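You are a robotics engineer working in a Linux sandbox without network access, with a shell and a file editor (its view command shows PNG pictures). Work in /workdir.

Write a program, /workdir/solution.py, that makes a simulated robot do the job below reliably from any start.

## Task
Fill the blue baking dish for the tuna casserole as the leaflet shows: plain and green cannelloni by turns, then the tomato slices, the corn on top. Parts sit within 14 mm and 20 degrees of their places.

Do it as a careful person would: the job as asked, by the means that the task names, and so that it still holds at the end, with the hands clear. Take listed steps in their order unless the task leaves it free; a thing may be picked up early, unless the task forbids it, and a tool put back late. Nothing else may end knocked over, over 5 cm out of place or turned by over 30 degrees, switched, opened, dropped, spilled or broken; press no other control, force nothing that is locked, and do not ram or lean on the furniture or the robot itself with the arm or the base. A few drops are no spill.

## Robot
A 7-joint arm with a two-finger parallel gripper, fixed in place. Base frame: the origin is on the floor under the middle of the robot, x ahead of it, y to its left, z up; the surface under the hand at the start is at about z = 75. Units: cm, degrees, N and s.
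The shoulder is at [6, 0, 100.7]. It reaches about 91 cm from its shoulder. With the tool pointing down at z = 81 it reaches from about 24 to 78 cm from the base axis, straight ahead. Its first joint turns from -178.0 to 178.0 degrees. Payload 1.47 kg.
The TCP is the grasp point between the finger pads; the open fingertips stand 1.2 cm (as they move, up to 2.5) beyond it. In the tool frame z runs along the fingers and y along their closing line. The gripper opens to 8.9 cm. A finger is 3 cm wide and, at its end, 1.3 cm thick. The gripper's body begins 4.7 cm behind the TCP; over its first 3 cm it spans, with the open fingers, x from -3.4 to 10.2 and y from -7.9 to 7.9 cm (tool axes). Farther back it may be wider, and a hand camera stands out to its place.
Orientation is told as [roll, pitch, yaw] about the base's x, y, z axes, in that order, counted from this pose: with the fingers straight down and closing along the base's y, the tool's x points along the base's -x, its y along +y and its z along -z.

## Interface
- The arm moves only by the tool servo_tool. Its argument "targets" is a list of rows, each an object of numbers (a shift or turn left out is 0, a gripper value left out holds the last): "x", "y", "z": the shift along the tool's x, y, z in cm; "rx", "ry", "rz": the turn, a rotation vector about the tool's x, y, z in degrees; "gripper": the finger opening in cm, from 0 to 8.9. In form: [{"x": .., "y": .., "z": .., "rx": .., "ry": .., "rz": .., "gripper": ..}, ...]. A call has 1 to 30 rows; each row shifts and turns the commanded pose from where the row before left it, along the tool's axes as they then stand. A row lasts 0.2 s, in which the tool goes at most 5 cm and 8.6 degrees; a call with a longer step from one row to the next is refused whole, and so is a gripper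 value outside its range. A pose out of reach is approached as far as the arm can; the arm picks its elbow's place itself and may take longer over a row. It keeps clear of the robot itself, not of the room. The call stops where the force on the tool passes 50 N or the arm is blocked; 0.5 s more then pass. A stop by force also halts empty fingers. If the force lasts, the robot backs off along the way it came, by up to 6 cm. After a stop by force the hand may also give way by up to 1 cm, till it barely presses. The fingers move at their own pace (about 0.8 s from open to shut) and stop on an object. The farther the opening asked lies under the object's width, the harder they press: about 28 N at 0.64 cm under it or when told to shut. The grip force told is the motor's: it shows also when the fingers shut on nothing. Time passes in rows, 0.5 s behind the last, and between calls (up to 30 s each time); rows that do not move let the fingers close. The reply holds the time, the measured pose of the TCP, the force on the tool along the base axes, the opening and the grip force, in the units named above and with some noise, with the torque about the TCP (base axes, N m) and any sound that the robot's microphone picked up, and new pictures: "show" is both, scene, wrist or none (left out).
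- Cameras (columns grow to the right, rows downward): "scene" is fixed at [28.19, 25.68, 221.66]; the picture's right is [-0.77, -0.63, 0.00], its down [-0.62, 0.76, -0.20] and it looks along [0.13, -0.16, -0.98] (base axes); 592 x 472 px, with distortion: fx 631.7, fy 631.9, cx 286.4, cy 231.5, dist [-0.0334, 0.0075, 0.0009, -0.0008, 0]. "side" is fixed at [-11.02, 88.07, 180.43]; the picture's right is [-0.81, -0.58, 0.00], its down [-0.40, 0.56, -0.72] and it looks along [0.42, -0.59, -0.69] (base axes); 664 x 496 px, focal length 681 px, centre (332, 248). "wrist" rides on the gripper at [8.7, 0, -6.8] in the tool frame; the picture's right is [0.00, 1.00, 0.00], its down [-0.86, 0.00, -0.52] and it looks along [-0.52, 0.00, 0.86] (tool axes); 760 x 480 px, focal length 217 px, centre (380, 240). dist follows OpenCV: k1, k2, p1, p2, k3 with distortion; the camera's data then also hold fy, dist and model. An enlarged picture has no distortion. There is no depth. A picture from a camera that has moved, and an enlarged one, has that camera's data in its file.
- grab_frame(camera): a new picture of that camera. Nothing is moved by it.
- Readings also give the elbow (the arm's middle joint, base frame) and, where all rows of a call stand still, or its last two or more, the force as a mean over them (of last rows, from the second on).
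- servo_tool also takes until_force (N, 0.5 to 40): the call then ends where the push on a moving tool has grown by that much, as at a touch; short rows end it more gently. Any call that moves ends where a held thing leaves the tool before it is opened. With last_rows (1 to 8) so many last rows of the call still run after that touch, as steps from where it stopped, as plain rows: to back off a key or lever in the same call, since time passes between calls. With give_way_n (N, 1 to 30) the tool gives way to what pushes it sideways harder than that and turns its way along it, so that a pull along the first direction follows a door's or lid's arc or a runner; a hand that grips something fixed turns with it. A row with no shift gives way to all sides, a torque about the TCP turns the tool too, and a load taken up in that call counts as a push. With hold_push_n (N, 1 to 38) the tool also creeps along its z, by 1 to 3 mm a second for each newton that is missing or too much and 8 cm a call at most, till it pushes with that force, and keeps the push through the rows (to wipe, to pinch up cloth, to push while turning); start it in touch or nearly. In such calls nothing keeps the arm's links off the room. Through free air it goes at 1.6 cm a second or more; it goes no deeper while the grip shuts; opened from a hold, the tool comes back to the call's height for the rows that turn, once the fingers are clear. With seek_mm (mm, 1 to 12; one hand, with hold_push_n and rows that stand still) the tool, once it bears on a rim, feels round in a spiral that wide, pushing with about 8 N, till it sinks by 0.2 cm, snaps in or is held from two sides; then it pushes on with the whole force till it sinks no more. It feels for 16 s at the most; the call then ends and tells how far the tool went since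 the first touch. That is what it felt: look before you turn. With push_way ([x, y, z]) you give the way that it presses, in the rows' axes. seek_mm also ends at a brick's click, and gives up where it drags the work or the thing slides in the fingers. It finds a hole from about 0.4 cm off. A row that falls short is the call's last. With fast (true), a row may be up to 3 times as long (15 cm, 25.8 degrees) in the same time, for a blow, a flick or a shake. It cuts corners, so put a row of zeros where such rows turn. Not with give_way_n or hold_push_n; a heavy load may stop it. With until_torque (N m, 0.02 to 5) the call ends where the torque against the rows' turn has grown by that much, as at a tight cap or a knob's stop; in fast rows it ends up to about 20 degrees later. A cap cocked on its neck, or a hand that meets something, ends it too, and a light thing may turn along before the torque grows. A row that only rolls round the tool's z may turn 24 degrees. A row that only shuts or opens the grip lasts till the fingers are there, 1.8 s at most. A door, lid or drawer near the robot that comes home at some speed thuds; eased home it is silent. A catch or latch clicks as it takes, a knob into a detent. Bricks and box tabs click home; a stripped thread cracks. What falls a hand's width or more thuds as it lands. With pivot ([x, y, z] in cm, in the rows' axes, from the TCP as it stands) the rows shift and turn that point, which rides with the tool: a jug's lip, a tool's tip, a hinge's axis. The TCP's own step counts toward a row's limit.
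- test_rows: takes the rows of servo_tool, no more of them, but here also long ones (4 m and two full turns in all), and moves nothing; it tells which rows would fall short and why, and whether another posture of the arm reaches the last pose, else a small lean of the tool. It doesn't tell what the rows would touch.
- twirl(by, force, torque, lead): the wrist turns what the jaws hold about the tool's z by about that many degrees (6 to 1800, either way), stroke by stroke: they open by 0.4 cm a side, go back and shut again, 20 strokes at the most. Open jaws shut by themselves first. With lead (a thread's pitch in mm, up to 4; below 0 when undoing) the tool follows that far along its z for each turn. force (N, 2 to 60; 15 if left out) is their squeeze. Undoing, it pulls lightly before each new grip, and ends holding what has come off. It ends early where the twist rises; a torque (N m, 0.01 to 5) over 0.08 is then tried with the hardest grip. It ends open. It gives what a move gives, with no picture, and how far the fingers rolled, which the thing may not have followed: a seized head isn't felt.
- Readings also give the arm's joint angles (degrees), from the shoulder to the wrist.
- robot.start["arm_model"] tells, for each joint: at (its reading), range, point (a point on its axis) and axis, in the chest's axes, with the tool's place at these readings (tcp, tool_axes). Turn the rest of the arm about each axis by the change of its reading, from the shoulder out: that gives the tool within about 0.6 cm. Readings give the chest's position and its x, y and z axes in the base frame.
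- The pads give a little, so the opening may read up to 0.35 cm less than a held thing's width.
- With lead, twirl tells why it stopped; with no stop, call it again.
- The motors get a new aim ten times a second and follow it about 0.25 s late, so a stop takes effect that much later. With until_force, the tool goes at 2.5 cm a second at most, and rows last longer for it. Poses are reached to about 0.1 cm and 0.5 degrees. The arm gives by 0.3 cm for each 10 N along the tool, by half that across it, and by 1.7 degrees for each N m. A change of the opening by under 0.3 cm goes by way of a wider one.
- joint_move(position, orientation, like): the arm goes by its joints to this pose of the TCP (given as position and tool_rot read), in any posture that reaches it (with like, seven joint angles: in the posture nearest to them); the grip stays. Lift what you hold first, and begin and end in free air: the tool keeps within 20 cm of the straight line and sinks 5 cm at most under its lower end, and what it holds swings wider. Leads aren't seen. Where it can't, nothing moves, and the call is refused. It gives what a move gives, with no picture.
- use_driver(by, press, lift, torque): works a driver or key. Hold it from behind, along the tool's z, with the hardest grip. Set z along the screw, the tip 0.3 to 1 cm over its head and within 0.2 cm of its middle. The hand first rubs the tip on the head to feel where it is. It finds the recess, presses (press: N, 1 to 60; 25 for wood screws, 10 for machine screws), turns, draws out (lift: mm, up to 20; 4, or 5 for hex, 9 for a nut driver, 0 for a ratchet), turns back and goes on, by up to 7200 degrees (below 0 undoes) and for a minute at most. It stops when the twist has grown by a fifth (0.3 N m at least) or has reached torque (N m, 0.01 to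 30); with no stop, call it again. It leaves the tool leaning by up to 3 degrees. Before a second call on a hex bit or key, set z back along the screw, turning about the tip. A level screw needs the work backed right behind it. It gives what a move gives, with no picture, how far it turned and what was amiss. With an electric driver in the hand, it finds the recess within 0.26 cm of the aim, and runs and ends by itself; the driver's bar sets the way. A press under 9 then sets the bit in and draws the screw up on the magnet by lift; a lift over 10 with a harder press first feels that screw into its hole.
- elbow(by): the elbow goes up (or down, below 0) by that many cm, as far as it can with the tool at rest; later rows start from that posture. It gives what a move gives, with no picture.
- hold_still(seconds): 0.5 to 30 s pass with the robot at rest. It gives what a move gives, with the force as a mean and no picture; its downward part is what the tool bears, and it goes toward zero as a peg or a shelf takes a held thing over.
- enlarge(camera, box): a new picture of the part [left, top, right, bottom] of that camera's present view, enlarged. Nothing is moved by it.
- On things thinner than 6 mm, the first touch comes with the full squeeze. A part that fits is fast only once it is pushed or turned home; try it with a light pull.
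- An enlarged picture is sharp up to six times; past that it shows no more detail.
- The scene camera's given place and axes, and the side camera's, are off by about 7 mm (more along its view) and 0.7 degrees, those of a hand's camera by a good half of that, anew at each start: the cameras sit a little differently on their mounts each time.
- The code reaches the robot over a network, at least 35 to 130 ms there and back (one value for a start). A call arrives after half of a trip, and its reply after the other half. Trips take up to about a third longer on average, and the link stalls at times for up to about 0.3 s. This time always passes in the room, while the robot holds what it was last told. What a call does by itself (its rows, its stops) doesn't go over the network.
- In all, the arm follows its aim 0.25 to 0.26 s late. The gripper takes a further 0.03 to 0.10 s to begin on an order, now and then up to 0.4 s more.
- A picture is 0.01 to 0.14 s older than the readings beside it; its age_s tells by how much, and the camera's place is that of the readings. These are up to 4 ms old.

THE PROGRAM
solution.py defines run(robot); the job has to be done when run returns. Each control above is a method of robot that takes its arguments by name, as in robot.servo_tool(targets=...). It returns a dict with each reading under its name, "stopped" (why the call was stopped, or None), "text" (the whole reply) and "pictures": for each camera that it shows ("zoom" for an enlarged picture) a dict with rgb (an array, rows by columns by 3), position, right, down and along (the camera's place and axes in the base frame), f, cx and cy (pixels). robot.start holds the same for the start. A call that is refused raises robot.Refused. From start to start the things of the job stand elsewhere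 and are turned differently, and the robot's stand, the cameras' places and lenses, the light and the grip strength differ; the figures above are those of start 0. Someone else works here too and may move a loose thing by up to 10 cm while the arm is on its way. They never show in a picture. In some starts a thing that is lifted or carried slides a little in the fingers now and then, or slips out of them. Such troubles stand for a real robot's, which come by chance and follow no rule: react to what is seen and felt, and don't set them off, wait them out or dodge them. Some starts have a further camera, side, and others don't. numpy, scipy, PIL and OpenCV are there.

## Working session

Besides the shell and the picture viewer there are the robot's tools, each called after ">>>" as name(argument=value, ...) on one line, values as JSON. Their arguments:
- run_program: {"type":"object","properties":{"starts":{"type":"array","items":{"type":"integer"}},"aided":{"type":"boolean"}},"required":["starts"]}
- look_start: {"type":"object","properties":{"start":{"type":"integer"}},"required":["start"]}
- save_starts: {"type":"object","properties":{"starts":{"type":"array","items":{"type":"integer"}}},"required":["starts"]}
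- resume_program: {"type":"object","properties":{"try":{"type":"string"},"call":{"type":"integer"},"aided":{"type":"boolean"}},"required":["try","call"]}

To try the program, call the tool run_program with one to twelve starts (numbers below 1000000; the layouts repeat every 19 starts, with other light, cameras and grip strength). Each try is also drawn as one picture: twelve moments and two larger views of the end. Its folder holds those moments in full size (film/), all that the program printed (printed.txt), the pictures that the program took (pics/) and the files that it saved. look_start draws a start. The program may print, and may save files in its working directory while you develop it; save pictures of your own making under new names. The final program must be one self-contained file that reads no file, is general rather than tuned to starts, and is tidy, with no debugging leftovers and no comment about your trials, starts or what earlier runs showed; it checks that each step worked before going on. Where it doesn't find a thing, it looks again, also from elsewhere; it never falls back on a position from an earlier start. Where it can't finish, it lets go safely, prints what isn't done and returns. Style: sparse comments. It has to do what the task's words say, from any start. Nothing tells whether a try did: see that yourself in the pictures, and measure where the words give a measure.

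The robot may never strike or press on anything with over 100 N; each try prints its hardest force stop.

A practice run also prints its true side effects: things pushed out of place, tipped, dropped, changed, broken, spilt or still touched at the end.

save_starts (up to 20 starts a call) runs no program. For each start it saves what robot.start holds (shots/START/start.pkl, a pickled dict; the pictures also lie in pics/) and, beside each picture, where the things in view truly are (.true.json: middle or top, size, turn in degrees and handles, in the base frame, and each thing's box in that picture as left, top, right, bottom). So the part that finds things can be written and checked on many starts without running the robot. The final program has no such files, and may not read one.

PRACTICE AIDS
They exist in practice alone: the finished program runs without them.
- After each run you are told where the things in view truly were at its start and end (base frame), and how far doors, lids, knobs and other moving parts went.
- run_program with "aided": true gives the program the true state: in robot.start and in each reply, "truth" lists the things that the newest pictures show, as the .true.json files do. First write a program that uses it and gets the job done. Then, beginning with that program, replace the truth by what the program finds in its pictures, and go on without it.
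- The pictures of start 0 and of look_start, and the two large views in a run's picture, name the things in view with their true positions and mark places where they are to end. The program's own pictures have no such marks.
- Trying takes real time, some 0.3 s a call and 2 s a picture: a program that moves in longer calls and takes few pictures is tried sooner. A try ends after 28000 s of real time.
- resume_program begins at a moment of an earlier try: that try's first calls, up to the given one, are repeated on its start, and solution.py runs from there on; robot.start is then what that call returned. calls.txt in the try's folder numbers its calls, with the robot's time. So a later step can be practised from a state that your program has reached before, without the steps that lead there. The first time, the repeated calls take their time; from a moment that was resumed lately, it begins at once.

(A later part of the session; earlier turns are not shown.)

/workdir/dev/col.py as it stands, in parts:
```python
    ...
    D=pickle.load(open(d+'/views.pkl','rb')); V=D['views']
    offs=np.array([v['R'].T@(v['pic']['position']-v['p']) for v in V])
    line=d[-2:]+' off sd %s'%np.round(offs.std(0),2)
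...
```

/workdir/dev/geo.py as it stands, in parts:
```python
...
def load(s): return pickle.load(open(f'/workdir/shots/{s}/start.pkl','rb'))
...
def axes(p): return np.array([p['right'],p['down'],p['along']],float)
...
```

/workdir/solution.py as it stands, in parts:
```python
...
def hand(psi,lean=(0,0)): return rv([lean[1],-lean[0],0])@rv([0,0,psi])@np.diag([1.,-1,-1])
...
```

View /workdir/view/a.png

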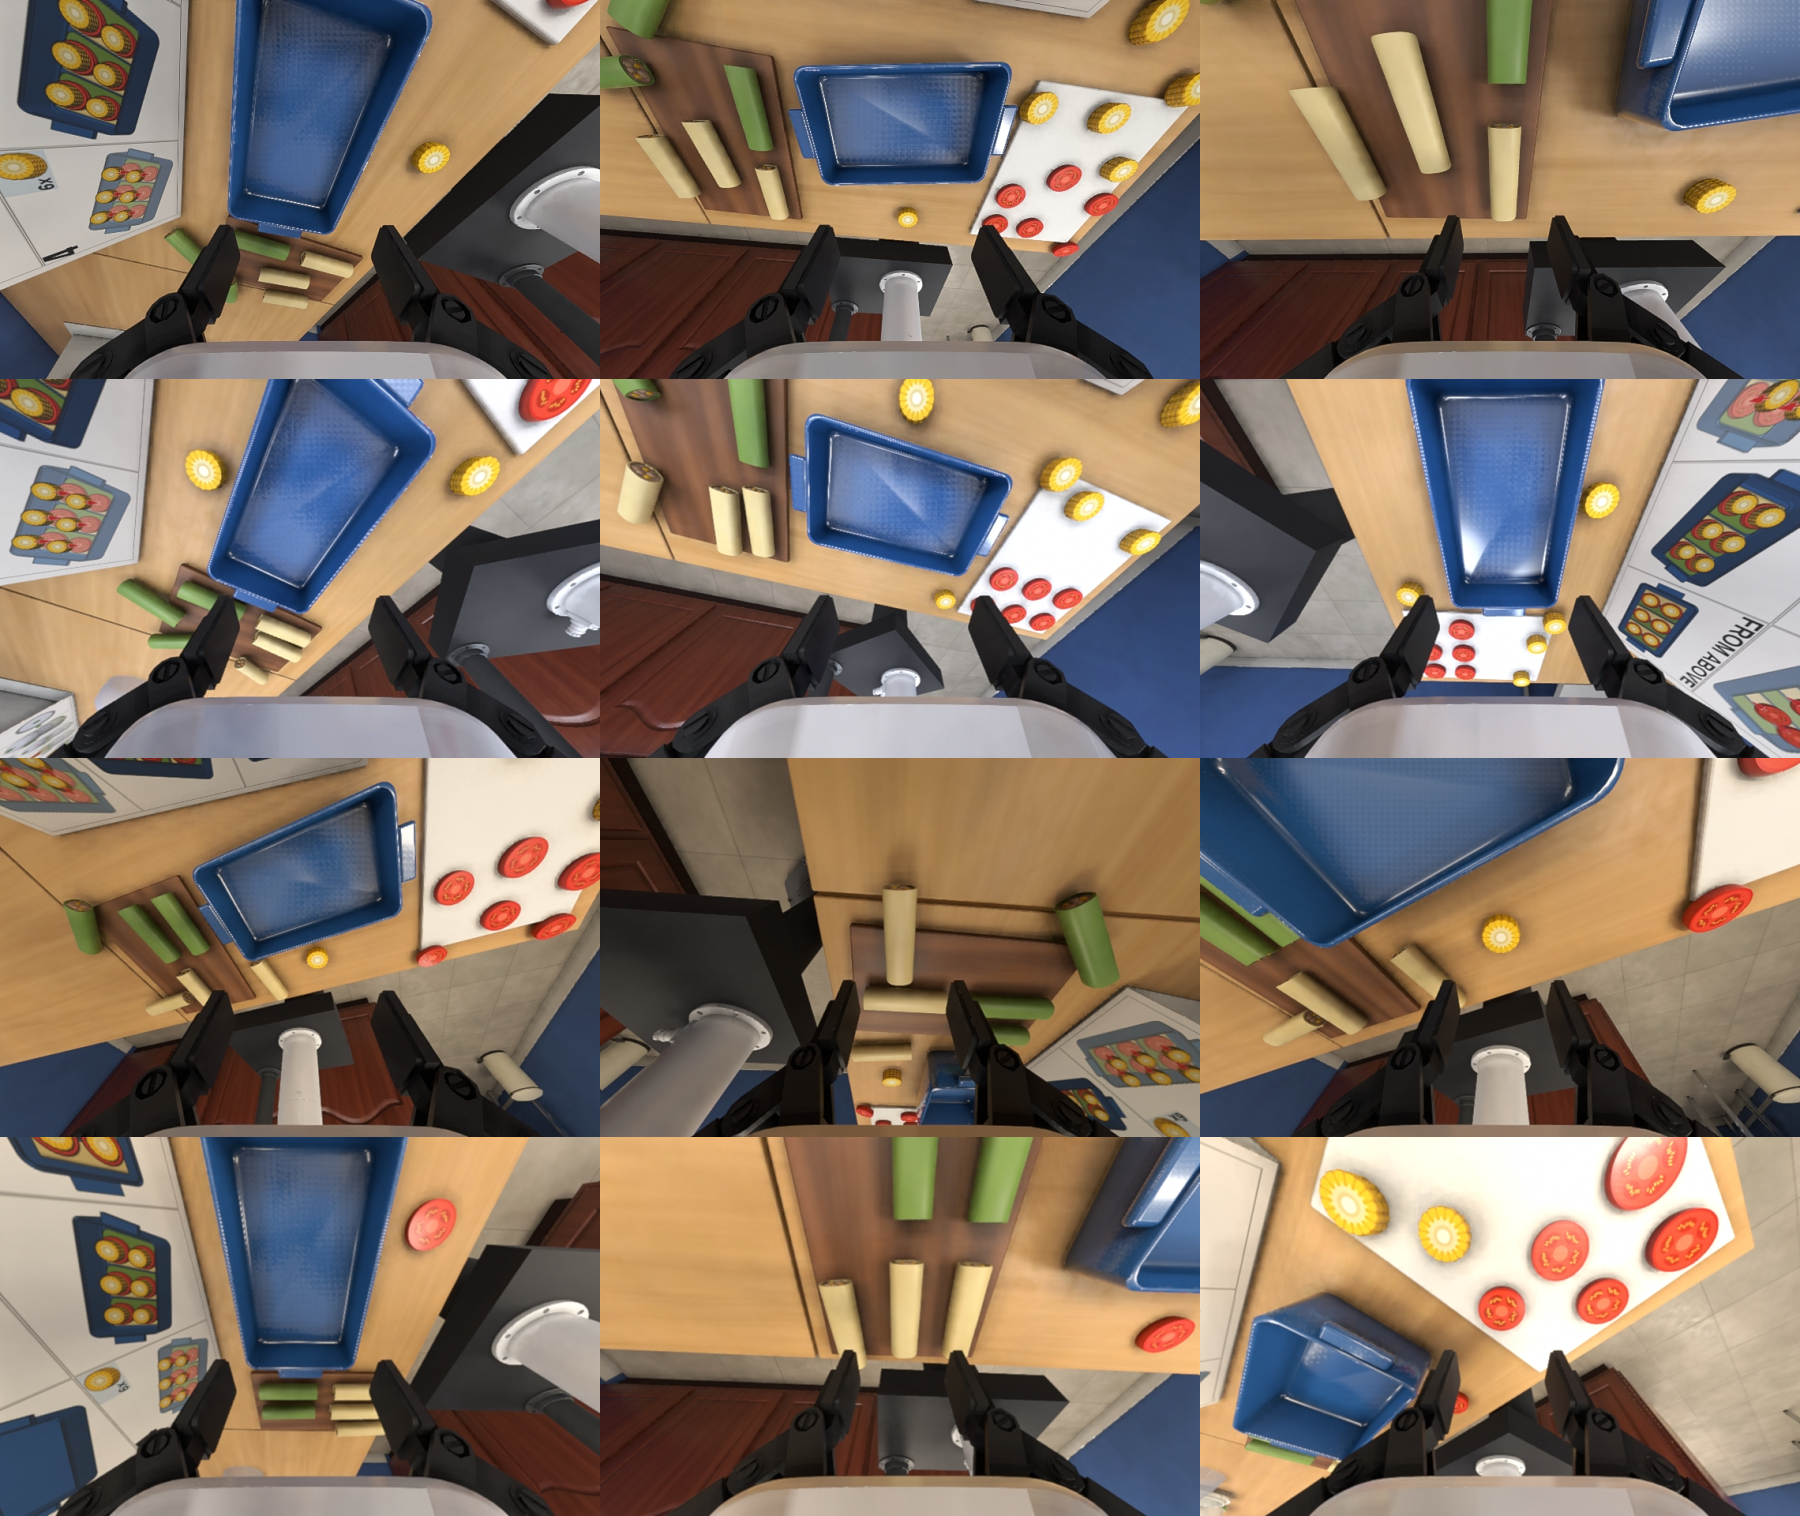

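```bash
cd /workdir; cat > dev/leaf2.py <<'E'
import cv2,numpy as np
ref=cv2.imread('/workdir/runs/003_start5/pics/001_zoom.png')
C=np.float32([[16,107],[731,82],[704,485],[81,507]])*np.float32([592/760,476/600])
o=cv2.warpPerspective(ref,cv2.getPerspectiveTransform(C,np.float32([[0,0],[840,0],[840,600],[0,600]])),(840,600))
blue=(o[...,0].astype(int)-o[...,2]>12).astype(np.uint8)
blue=cv2.morphologyEx(blue,cv2.MORPH_CLOSE,np.ones((5,5)))
for c in cv2.findContours(blue,cv2.RETR_EXTERNAL,cv2.CHAIN_APPROX_NONE)[0]:
    if cv2.contourArea(c)>6000:
        (x,y),(w,h),a=cv2.minAreaRect(c); print(round(x/20-21,1),round(30-y/20,1),round(w/20,1),round(h/20,1),round(a))
E
python3 dev/leaf2.py
mkdir -p src; cat > src/a_vision.py <<'E'
"""Fill the baking dish as the leaflet shows: cannelloni by turns, tomato slices, corn.

Everything is found with the wrist camera, by fitting the outlines of the known shapes.
Units are cm and degrees, in the robot's base frame unless a name says otherwise.
"""
import itertools
from dataclasses import dataclass, replace

import cv2
import numpy as np
from scipy.optimize import least_squares
from scipy.spatial.transform import Rotation

UP = np.array([0.0, 0.0, 1.0])
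SHOULDER = np.array([6.0, 0.0, 100.7])
TABLE = 75.0
BOARDS = {"white": 0.8, "brown": 1.0}
DISH_FLOOR, DISH_RIM = 0.6, 6.2
DISH_OUTER, DISH_INNER = np.array([12.1, 7.4]), np.array([11.25, 6.55])
SIZE = {"plain": np.array([10.5, 3.1, 2.4]), "green": np.array([10.5, 3.1, 2.4]),
        "tomato": np.array([5.2, 5.2, 1.0]), "corn": np.array([4.15, 4.15, 1.8])}
TUBES = ("plain", "green")
LEAFLET_WIDTH, LEAFLET_HEIGHT, LEAFLET_LEAN, LEAFLET_DEPTH = 42.0, 30.0, 30.0, 20.0
# Middle (across, up) and slant of each dish drawn on the leaflet.
LEAFLET_DRAWINGS = [(-13.4, 17.4, -12), (0.0, 17.6, -12), (13.4, 17.6, -12),
                    (-13.4, 5.2, -12), (0.0, 6.8, -12), (13.4, 6.0, 0)]


# ---------------------------------------------------------------- geometry

def turn(vector):
    return Rotation.from_rotvec(vector, degrees=True).as_matrix()


def heading(angle):
    return np.array([np.cos(np.radians(angle)), np.sin(np.radians(angle)), 0.0])


def bearing(vector):
    return np.degrees(np.arctan2(vector[1], vector[0]))


def azimuth(point):
    return bearing(point - SHOULDER)


def wrap(angle, period=360.0):
    return (angle + period / 2) % period - period / 2


def flat_distance(a, b):
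    return float(np.hypot(a[0] - b[0], a[1] - b[1]))


def at_height(point, z):
    return np.array([point[0], point[1], z])


def ramp(x, low, high):
    return np.clip((x - low) / (high - low), 0.0, 1.0)


def box_distance(points, half, rounding=0.0):
    """Signed distance to a rounded box about the origin, in any number of dimensions."""
    q = np.abs(points) - np.asarray(half) + rounding
    return np.linalg.norm(np.maximum(q, 0), axis=-1) + np.minimum(q.max(axis=-1), 0) - rounding


@dataclass(eq=False)
class Pose:
    """A place and its axes (columns). Things lie with z up and x along their length."""
    at: np.ndarray
    axes: np.ndarray
    kind: str = ""

    def world(self, points):
        return np.asarray(points) @ self.axes.T + self.at

    def local(self, points):
        return (np.asarray(points) - self.at) @ self.axes

    def moved(self, change):
        return replace(self, at=self.at + change[:3], axes=self.axes @ turn(change[3:]))

    def carrying(self, inner):
        return Pose(self.world(inner.at), self.axes @ inner.axes, inner.kind)

    def relative(self, other):
        return Pose(self.local(other.at), self.axes.T @ other.axes, other.kind)

    @property
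    def yaw(self):
        return bearing(self.axes[:, 0])

    @property
    def tilt(self):
        return np.degrees(np.arccos(min(1.0, abs(self.axes[2, 2]))))


def lying(at, yaw=0.0, kind=""):
    return Pose(np.array(at, float), turn(UP * yaw), kind)


def rings(kind):
    """Closed curves whose convex hull is the thing's shape."""
    t = np.linspace(0, 2 * np.pi, 48, endpoint=False) + np.pi / 48
    c, s = np.cos(t), np.sin(t)
    if kind == "dish":
        def ring(inset, z):
            corner = 1.5 - inset
            return np.c_[np.sign(c) * (DISH_OUTER[0] - 1.5) + corner * c,
                         np.sign(s) * (DISH_OUTER[1] - 1.5) + corner * s, np.full_like(t, z)]
        return [ring(0.0, DISH_RIM - 0.3), ring(0.15, DISH_RIM - 0.05), ring(0.5, 0.3)]
    x, y, z = SIZE[kind] / 2
    if kind in TUBES:
        c, s = np.sign(c) * np.abs(c) ** 0.8, np.sign(s) * np.abs(s) ** 0.8
        return [np.c_[np.full_like(t, end), y * c, z * s] for end in (-x, x)]
    return [np.c_[x * c, y * s, np.full_like(t, level)] for level in (0.1 - z, z - 0.1)]


RINGS = {kind: rings(kind) for kind in ("dish", *SIZE)}


# ---------------------------------------------------------------- the hand's shape

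def tip_reach(opening):
    """How far the fingertips stand beyond the TCP; the fingers swing on 5.5 cm links."""
    return np.sqrt(5.5 ** 2 - (opening / 2 - 0.9) ** 2) - 3.0


def hand_blocks(opening):
    """Convex pieces of the hand in the tool frame, each as a list of corners."""
    tip, pad = tip_reach(opening), opening / 2
    blocks = []
    for side in (-1, 1):
        for width, profile in ((1.5, [(0, 0), (0.75, 0), (0.75, 4), (0, 4)]),
                               (1.0, [(0.7, 0.8), (1.35, 0.8), (1.6, 4.5), (0.2, 4.5)]),
                               (1.6, [(0.2, 4.2), (1.6, 4.2), (4.6, 7.2), (-0.3, 7.2)])):
            blocks.append(np.array([(x, side * (pad + out), tip - back)
                                    for x in (-width, width) for out, back in profile]))
    blocks.append(np.array(list(itertools.product((-3.5, 3.5), (-5.2, 5.2), (-4.7, -7.5)))))
    return blocks


# ---------------------------------------------------------------- pictures

class View:
    """A wrist picture with its colour maps; `mount` corrects the camera's given pose."""

    def __init__(self, picture, tool, opening, mount, wood=None):
        self.rgb = picture["rgb"].astype(np.float32)
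        self.focal = picture["f"]
        self.centre = np.array([picture["cx"], picture["cy"]]) - 0.5
        self.given = Pose(np.array(picture["position"], float),
                          np.array([picture[k] for k in ("right", "down", "along")], float).T)
        self.tool, self.opening = tool, opening
        self.sort_colours(wood)
        self.remount(mount)

    def sort_colours(self, wood):
        smooth = cv2.GaussianBlur(self.rgb, (0, 0), 0.7)
        logs = np.log(smooth + 4)
        a, b, light = logs[..., 0] - logs[..., 1], logs[..., 1] - logs[..., 2], smooth.max(axis=2)
        # The table top serves as the colour reference.
        guess, reach = ((0.25, 0.42), (0.13, 0.2)) if wood is None else (wood, (0.06, 0.1))
        wooden = (abs(a - guess[0]) < reach[0]) & (abs(b - guess[1]) < reach[1]) & (light > 90)
        if wooden.sum() > 8000:
            wood = tuple(float(np.median(c[wooden])) for c in (a, b, light))
        self.wood = wood
        wood = wood or (0.24, 0.37, 180.0)
        a, b, light = a - wood[0] + 0.24, b - wood[1] + 0.37, light / wood[2]
        lit = ramp(light, 0.15, 0.25)
        yellowish = ramp(b - 2.1 * a, -0.06, 0.02) * ramp(a + 0.1 * b, -0.01, 0.04) * lit
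        self.maps = {
            "plain": yellowish * ramp(b, 0.13, 0.2) * ramp(b, 0.72, 0.6),
            "corn": yellowish * ramp(b, 0.45, 0.62),
            "green": ramp(a, -0.03, -0.09) * ramp(b, 0.1, 0.22) * lit,
            "tomato": (ramp(a, 0.06, 0.14) * ramp(b - 0.38 * a, 0.06, -0.02)
                       * ramp(light, 0.35, 0.5)),
            "dish": ramp(a + b, -0.1, -0.3) * ramp(b, 0.0, -0.08),
            "white": ramp(np.hypot(a, b), 0.2, 0.13) * ramp(light, 0.5, 0.65),
            "brown": (ramp(a, 0.22, 0.28) * ramp(b - a, 0.02, -0.04)
                      * ramp(b - 0.3 * a, -0.02, 0.04) * ramp(light, 1.0, 0.9)),
        }

    def remount(self, mount):
        self.camera = self.given.carrying(Pose(mount[:3], turn(mount[3:])))
        self.hand = np.zeros(self.rgb.shape[:2], np.float32)
        for block in hand_blocks(self.opening):
            self.paint(self.hand, self.tool.world(block))
        margin = 5 if mount.any() else 41
        self.hand = cv2.dilate(self.hand, np.ones((margin, margin), np.uint8))

    def paint(self, mask, points):
        if (self.camera.local(points)[:, 2] > 0.3).all():
            hull = cv2.convexHull(np.clip(self.project(points), -5000, 5000).astype(np.float32))
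            cv2.fillConvexPoly(mask, np.round(hull).astype(np.int32), 1.0)

    def project(self, points, camera=None):
        q = (camera or self.camera).local(points)
        return self.centre + self.focal * q[..., :2] / np.maximum(q[..., 2:], 0.01)

    def scale(self, points):
        """Pixels per cm at these points."""
        return self.focal / np.maximum(self.camera.local(points)[..., 2], 1.0)

    def hidden(self, things=()):
        mask = self.hand.copy()
        for thing in things:
            self.paint(mask, thing.world(corners(thing.kind)))
        return mask


def corners(kind):
    if kind != "leaflet":
        return np.vstack(RINGS[kind])
    sheet = leaflet_points(np.array(list(itertools.product((-1, 1), (0, 1))))
                           * (LEAFLET_WIDTH / 2, LEAFLET_HEIGHT))
    return np.vstack([sheet, sheet * (1, 1, 0)])


def sample(image, pixels, outside=0.0):
    grid = np.clip(pixels, -9, 9999).astype(np.float32)
    flat = grid.reshape(-1, 2)
    rows = np.resize(flat, (-(-len(flat) // 1024), 1024, 2))
    values = cv2.remap(image, rows, None, cv2.INTER_LINEAR,
                       borderMode=cv2.BORDER_CONSTANT, borderValue=outside)
    return values.reshape(-1, *image.shape[2:])[:len(flat)].reshape(grid.shape[:-1] + image.shape[2:])


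def plan_grid(middle, radius, z, cell):
    steps = np.arange(-radius, radius + cell / 2, cell)
    x, y = np.meshgrid(middle[0] + steps, middle[1] + steps)
    return np.dstack([x, y, np.full_like(x, z)])


# ---------------------------------------------------------------- outline fitting

def outline(view, thing):
    """Points (in the thing's frame) on the border of its colour, with outward pixel normals."""
    curves = RINGS[thing.kind]
    if thing.kind in TUBES:
        # The filling shows at the ends, so only the arcs that face the camera count.
        ring = curves[0]
        edge = np.roll(ring, -1, 0) - np.roll(ring, 1, 0)
        facing = np.einsum("ij,ij->i", np.cross(edge, (1, 0, 0)),
                           thing.local(view.camera.at) - ring) > 0
        first = np.argmax(facing & ~np.roll(facing, 1))
        arc = (first + np.arange(max(facing.sum(), 2))) % len(ring)
        loop = np.vstack([curves[0][arc], curves[1][arc[::-1]]])
    else:
        cloud = np.vstack(curves)
        pixels = view.project(thing.world(cloud)).astype(np.float32)
        loop = cloud[cv2.convexHull(pixels, returnPoints=False)[:, 0]]
    loop = np.vstack([loop, loop[:1]])
    length = np.r_[0, np.cumsum(np.linalg.norm(np.diff(loop, axis=0), axis=1))]
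    stations = np.linspace(0, length[-1], 160 if thing.kind == "dish" else 64, endpoint=False)

    def along(shift):
        return np.column_stack([np.interp((stations + shift) % length[-1], length, c) for c in loop.T])

    points = along(0.0)
    pixels = view.project(thing.world(points))
    tangent = view.project(thing.world(along(0.1))) - view.project(thing.world(along(-0.1)))
    normals = tangent[:, ::-1] * (1, -1) / (np.linalg.norm(tangent, axis=1, keepdims=True) + 1e-9)
    normals *= np.sign(np.sum(normals * (pixels - pixels.mean(axis=0))))
    keep = view.camera.local(thing.world(points))[:, 2] > 2.0
    if thing.kind == "dish":
        keep &= (points[:, 2] > DISH_RIM - 0.5) & (abs(points[:, 1]) > 4.2)
    return points[keep], pixels[keep], normals[keep]


def find_edges(view, thing, hidden, reach):
    """Search across the outline, `reach` cm each way, for the end of the thing's colour."""
    points, pixels, normals = outline(view, thing)
    clear = sample(hidden, pixels[:, None] + normals[:, None] * np.array([[-3], [0], [3]]), 1.0)
    clear = clear.max(axis=1) < 0.5 if len(points) else np.zeros(0, bool)
    points, pixels, normals = points[clear], pixels[clear], normals[clear]
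    if len(points) < 3:
        return points[:0], pixels[:0], normals[:0], 0
    span = np.clip(reach * view.scale(thing.world(points)), 2.0, 40.0)
    offsets = np.arange(-2 * int(span.max()) - 8, 2 * int(span.max()) + 9) / 2
    probes = pixels[:, None] + normals[:, None] * offsets[:, None]
    colour, rgb = sample(view.maps[thing.kind], probes), sample(view.rgb, probes)
    step = cv2.filter2D(colour, -1, np.array([[1.0] * 6 + [0] + [-1.0] * 6]) / 6)
    step[cv2.dilate(sample(hidden, probes, 1.0), np.ones((1, 7), np.uint8)) > 0.5] = 0
    distance = abs(offsets) / span[:, None]
    best = np.argmax(step * (distance <= 1) * (1 - 0.3 * distance), axis=1)
    rows = np.arange(len(points))
    found = (step[rows, best] > 0.35) & (distance[rows, best] <= 1)
    # The steepest change of the raw colours nearby places the edge within a pixel.
    slope = np.sum(np.gradient(rgb, axis=1) ** 2, axis=2) ** 2
    slope *= abs(offsets - offsets[best, None]) <= 1.5
    shift = (slope @ offsets) / (slope.sum(axis=1) + 1e-6)
    edges = pixels + normals * shift[:, None]
    return points[found], edges[found], normals[found], len(points)


def misfit(view, thing, edges, camera=None):
    points, pixels, normals, _ = edges
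    return np.sum((view.project(thing.world(points), camera) - pixels) * normals, axis=1)


def fit(thing, views, freedom, covers=(), reaches=(1.2, 0.6, 0.3, 0.25)):
    """Fit a thing to its edges; `freedom` is the spread allowed in x, y, z and about its axes.

    Returns the pose and the share of the visible outline that bears it out.
    """
    freedom = np.array(freedom, float)
    masks = [view.hidden(covers) for view in views]
    change = np.zeros(6)
    for reach in reaches:
        pose = thing.moved(change * freedom)
        edges = [find_edges(view, pose, mask, reach) for view, mask in zip(views, masks)]
        if sum(len(e[0]) for e in edges) < 12:
            return thing, 0.0

        def errors(c):
            moved = thing.moved(c * freedom)
            return np.concatenate([misfit(v, moved, e) for v, e in zip(views, edges)])

        spread = max(0.8, 0.35 * reach * float(np.mean([v.scale(pose.at) for v in views])))
        error = errors(change)
        slopes = np.column_stack([(errors(change + d) - error) * 100 for d in np.eye(6) / 100])
        step = np.zeros(6)
        for _ in range(6):
            weighted = slopes.T * (0.3 / spread ** 2 / (1 + ((error + slopes @ step) / spread) ** 2) ** 2)
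            step = -np.linalg.solve(weighted @ slopes + np.eye(6), weighted @ error + change)
        change += step
    pose = thing.moved(change * freedom)
    shares = [np.sum(abs(misfit(v, pose, e)) < max(1.2, 0.12 * v.scale(pose.at))) / max(e[3], 24)
              for v, e in zip(views, edges)]
    return pose, float(min(shares))


def fit_part(part, views, covers=(), **options):
    swing = (3, 8, 20) if part.kind in TUBES else (10, 10, 0)
    return fit(part, views, (2, 2, 1, *swing), covers, **options)


def fit_dish(dish, views, covers=(), reaches=(1.5, 0.8, 0.4, 0.25)):
    return fit(dish, views, (3, 3, 0, 0, 0, 15), covers, reaches)


def calibrate(dish, views, mount):
    """Find how the camera sits on its mount, from views of the dish from several sides."""
    spread = np.array([0.5, 0.5, 0.5, 0.5, 0.5, 0.5, 5, 5, 20])
    values = np.r_[mount, 0, 0, 0]

    def placed(v):
        return dish.moved(np.array([v[6], v[7], 0, 0, 0, v[8]]))

    for reach in (2.0, 1.2, 0.6, 0.3, 0.25):
        edges = [find_edges(view, placed(values), view.hand, reach) for view in views]

        def errors(v):
            offset = Pose(v[:3], turn(v[3:6]))
            return np.concatenate([misfit(view, placed(v), e, view.given.carrying(offset))
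                                   for view, e in zip(views, edges)])

        values = least_squares(lambda v: np.r_[errors(v) * 0.3, v / spread], values,
                               loss="soft_l1", f_scale=reach, x_scale=spread).x
        for view in views:
            view.remount(values[:6])
    share = np.sum(abs(errors(values)) < 1.5) / max(sum(e[3] for e in edges), 100)
    return values[:6], placed(values), float(share)


# ---------------------------------------------------------------- finding things

def stencil(kind, yaw, cell):
    """Kernel that answers 1 to a patch of this outline standing alone."""
    radius = 17.0 if kind == "dish" else SIZE[kind][0] / 2 + 2.5
    points = plan_grid((0, 0), round(radius / cell) * cell, 0.0, cell) @ turn(UP * yaw)
    if kind == "dish":
        distance = box_distance(points[..., :2], DISH_OUTER, 1.5)
        inner, outer = (distance < -0.3) & (distance > -2.5), (distance > 1.2) & (distance < 3.2)
    else:
        half = SIZE[kind][:2] / 2
        distance = box_distance(points[..., :2], half, 0.3 if kind in TUBES else half[0])
        inner = (distance < -0.1) & (distance > (-0.7 if kind == "corn" else -9))
        outer = (distance > 0.7) & (distance < 1.6)
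    return (inner / inner.sum() - outer / outer.sum()).astype(np.float32)


def spot(view, kind, middle, radius, z, hidden, least, limit=12):
    """Rough poses of things of one kind, from a plan of the picture at height z."""
    cell = 0.6 if kind == "dish" else 0.3
    grid = plan_grid(middle, radius, z, cell)
    pixels = view.project(grid)
    plan = sample(view.maps[kind], pixels) * (1 - sample(hidden, pixels, 1.0))
    plan[view.scale(grid) < 2.5] = 0
    yaws = np.arange(0, 180, 10) if kind in ("dish", *TUBES) else np.zeros(1)
    answers = np.array([cv2.filter2D(plan, -1, stencil(kind, yaw, cell)) for yaw in yaws])
    score = answers.max(axis=0)
    found = []
    while len(found) < limit and score.max() > least:
        peak = np.unravel_index(np.argmax(score), score.shape)
        thing = lying(grid[peak], yaws[np.argmax(answers[:, peak[0], peak[1]])], kind)
        found.append(thing)
        half = DISH_OUTER if kind == "dish" else SIZE[kind][:2] / 2
        score[box_distance(thing.local(grid)[..., :2], half) < 0.6] = 0
    return found


def find_dish(view, middle, radius, covers=()):
    best, support = None, 0.5
    for guess in spot(view, "dish", middle, radius, TABLE + 4.5, view.hidden(covers), 0.35, 4):
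        dish, share = fit_dish(replace(guess, at=at_height(guess.at, TABLE)), [view], covers)
        if share > support:
            best, support = dish, share
    return best


def find_parts(view, kind, middle, radius, base, covers=()):
    """Parts of one kind that lie on something at about the height `base`."""
    height = SIZE[kind][2]
    found = []
    for guess in spot(view, kind, middle, radius, base + 0.7 * height, view.hidden(covers), 0.35):
        guess.at = guess.at - UP * 0.2 * height
        part, share = fit_part(guess, [view], covers)
        if share > 0.55 and TABLE - 1.0 < part.at[2] < base + 5.0:
            found.append((share, part))
    found.sort(key=lambda entry: -entry[0])
    parts = []
    for _, part in found:
        if all(flat_distance(part.at, other.at) > 1.5 for other in parts):
            parts.append(part)
    return parts


def leaflet_points(marks):
    """Places on the sheet (across, up) in the leaflet's frame, whose y points to its back."""
    lean = np.radians(LEAFLET_LEAN)
    return np.c_[marks[:, 0], marks[:, 1] * np.sin(lean), marks[:, 1] * np.cos(lean)]


def leaflet_marks():
    frame = np.array([(x, y) for x in (-3, 0, 3) for y in (-2.7, 2.7)] + [(-4.9, 0), (4.9, 0)])
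    blue = np.vstack([frame @ turn(UP * slant)[:2, :2].T + (x, y) for x, y, slant in LEAFLET_DRAWINGS])
    paper = np.array([(x, y) for x in (-20.3, -6.7, 6.7, 20.3) for y in np.arange(1.0, 24, 3)]
                     + [(x, 0.7) for x in np.arange(-18.0, 19, 3)])
    beside = np.array([(x, -0.9, 0.0) for x in np.arange(-20.0, 21, 4)])
    edges = leaflet_points(np.array([(x, y) for x in (-22.0, 22.0) for y in (1.0, 4, 8, 12, 16)]))
    return [("dish", leaflet_points(blue), 0.5), ("white", leaflet_points(paper), 0.5),
            ("white", np.vstack([beside, edges]), -0.4)]


def find_leaflet(views, dish):
    """Search round the dish for the sheet whose margins and drawings fit the pictures."""
    def score(places, yaw, blur):
        total = np.zeros(len(places))
        for colour, marks, weight in leaflet_marks():
            points = places[:, None] + marks @ turn(UP * yaw).T
            seen, sums = 8.0, 0.0
            for view, maps in zip(views, blurred[blur]):
                pixels = view.project(points)
                visible = 1 - sample(view.hand, pixels, 1.0)
                seen = seen + visible.sum(axis=1)
                sums = sums + (sample(maps[colour], pixels) * visible).sum(axis=1)
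            total += weight * sums / seen
        return total

    blurred = {blur: [{c: cv2.GaussianBlur(view.maps[c], (0, 0), blur) for c in ("dish", "white")}
                      for view in views] for blur in (4.0, 1.5)}
    middle, yaw = dish.at, azimuth(dish.at) - 90
    for radius, cell, swing, notch, blur in ((40, 2.0, 70, 7, 4.0), (3, 0.5, 6, 1.5, 1.5)):
        places = plan_grid(middle, radius, TABLE + 0.2, cell).reshape(-1, 3)
        yaws = yaw + np.arange(-swing, swing + 0.1, notch)
        scores = np.array([score(places, y, blur) for y in yaws])
        i, j = np.unravel_index(np.argmax(scores), scores.shape)
        middle, yaw = places[j], yaws[i]
    return lying(middle, yaw, "leaflet"), float(scores.max())
E
cat > dev/ev1.py <<'E'
import sys,glob,pickle,time; sys.path.insert(0,'/workdir/src')
from a_vision import *
np.set_printoptions(precision=2,suppress=True,linewidth=200)
LF=pickle.load(open('/workdir/dev/leaf.pkl','rb'))
KN={'plain':'plain','spina':'green','tomat':'tomato','corn ':'corn','blue ':'dish'}
def mk(V,mount=np.zeros(6)):
    out=[];wood=None
    for v in V:
        w=View(v['pic'],Pose(v['p'],v['R']),v['opening'],mount,wood); wood=w.wood; w.truth=v['truth']; out.append(w)
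    return out
if __name__=='__main__':
  res={}
  for d in sorted(glob.glob('/workdir/runs/007_*')):
    D=pickle.load(open(d+'/views.pkl','rb')); W=mk(D['views']); s=int(d[-2:])
    t0=time.time(); dish=find_dish(W[0],SHOULDER,90); t1=time.time()
    T=[w.truth[0] for w in W if w.truth[0]['name'][:4]=='blue']
    print(s,'dish',dish.at[:2]-T[0]['centre'][:2],'%.1f'%wrap(dish.yaw-T[0]['yaw'],180),'moved at',[i for i,t in enumerate(T) if t['centre']!=T[0]['centre']][:1],end=' ')
    dish=find_dish(W[4],dish.at,25)
    m,dish,sh=calibrate(dish,W[3:6],np.zeros(6)); t2=time.time()
    print('mount',m,'err',dish.at[:2]-T[4]['centre'][:2],'share %.2f'%sh,end=' ')
    for w in W: w.remount(m)
    lf,sc=find_leaflet(W[:3],dish); t3=time.time(); P=LF[s%19]
    print('leaf',lf.at[:2]-(P[2]+P[3])[:2]/2,'%.0f %.2f'%(wrap(lf.yaw-bearing(P[2]-P[3])),sc),'t %.1f %.1f %.1f'%(t1-t0,t2-t1,t3-t2))
    res[s]=(m,dish,lf)
  pickle.dump(res,open('/workdir/dev/cal.pkl','wb'))
E
python3 dev/ev1.py
```

```text
13.3 6.4 12.1 6.4 0
-13.7 5.8 11.9 6.4 17
-0.2 7.0 12.0 6.5 17
13.2 18.9 11.9 6.4 17
-0.3 18.9 11.9 6.4 17
-13.7 18.9 12.0 6.5 17
19 dish [-0.02 -0.63] 0.2 moved at [] mount [-0.27 -0.16  0.07 -0.4  -0.24 -0.05] err [-0.02 -0.11] share 0.96 leaf [-0.22 -0.73] 0 0.56 t 0.4 0.4 2.1Traceback (most recent call last):
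  File "/workdir/dev/ev1.py", line 17, in <module>
    print(s,'dish',dish.at[:2]-T[0]['centre'][:2],'%.1f'%wrap(dish.yaw-T[0]['yaw'],180),'moved at',[i for i,t in enumerate(T) if t['centre']!=T[0]['centre']][:1],end=' ')
                   ^^^^^^^
AttributeError: 'NoneType' object has no attribute 'at'
```

```bash
cd /workdir; python3 - <<'E'
s=open('src/a_vision.py').read()
s=s.replace("""[(-13.4, 17.4, -12), (0.0, 17.6, -12), (13.4, 17.6, -12),
                    (-13.4, 5.2, -12), (0.0, 6.8, -12), (13.4, 6.0, 0)]""","""[(-13.7, 18.9, -13), (-0.3, 18.9, -13), (13.2, 18.9, -13),
                    (-13.7, 5.8, -13), (-0.2, 7.0, -13), (13.3, 6.4, 0)]""")
open('src/a_vision.py','w').write(s)
E
cat > dev/show.py <<'E'
from ev1 import *
COL={'plain':(255,255,160),'corn':(255,190,0),'green':(0,200,0),'tomato':(255,0,0),'dish':(0,60,255),'white':(190,190,190),'brown':(110,60,30)}
def classes(w):
    o=sum(w.maps[k][...,None]*np.array(c) for k,c in COL.items()); o=o*(1-.6*w.hand[...,None])+w.hand[...,None]*(60,0,60)
    return np.clip(o,0,255).astype(np.uint8)[...,::-1].copy()
def draw(w,things,im=None,z=1):
    im=cv2.resize(w.rgb.astype(np.uint8)[...,::-1].copy(),None,fx=z,fy=z,interpolation=cv2.INTER_CUBIC) if im is None else im
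    for t in things:
        if t.kind=='leaflet':
            for c,m,wt in leaflet_marks():
                for p in w.project(t.world(m)): cv2.circle(im,tuple(np.int32(np.clip(p,-99,9999)*z)),2,(0,0,255) if wt<0 else (0,255,0),-1)
            continue
        for p in outline(w,t)[1]: cv2.circle(im,tuple(np.int32(np.round((np.clip(p,-99,9999)+.5)*z-.5))),1 if z>1 else 0,(255,0,255),-1)
    return im
def sheet(ims,cols,wd=600,out='/workdir/view/a.png'):
    ims=[cv2.resize(i,(wd,int(wd*i.shape[0]/i.shape[1])),interpolation=cv2.INTER_AREA) for i in ims]
    while len(ims)%cols: ims.append(ims[0]*0)
    cv2.imwrite(out,np.vstack([np.hstack(ims[i:i+cols]) for i in range(0,len(ims),cols)]))
def views(s): return mk(pickle.load(open(f'/workdir/runs/007_start{s}/views.pkl','rb'))['views'])
E
cd dev; python3 - <<'E'
from show import *
ims=[]
for s,ks in ((20,(0,4,6)),(32,(2,4,5)),(36,(1,7,10))):
    W=views(s); ims+=[classes(W[k]) for k in ks]
    if s==20:
        for g in spot(W[0],'dish',SHOULDER,90,79.5,W[0].hand,.2,4): print(g.at,g.yaw,fit_dish(replace(g,at=at_height(g.at,TABLE)),[W[0]])[1])
sheet(ims,3)
E
```

```text
[26.4 48.6 79.5] 140.0 0.3629032258064516
[75.   2.4 79.5] 40.0 0.0
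[77.4 -6.6 79.5] 80.0 0.0
[36.  39.6 79.5] 140.0 0.23469387755102042
```

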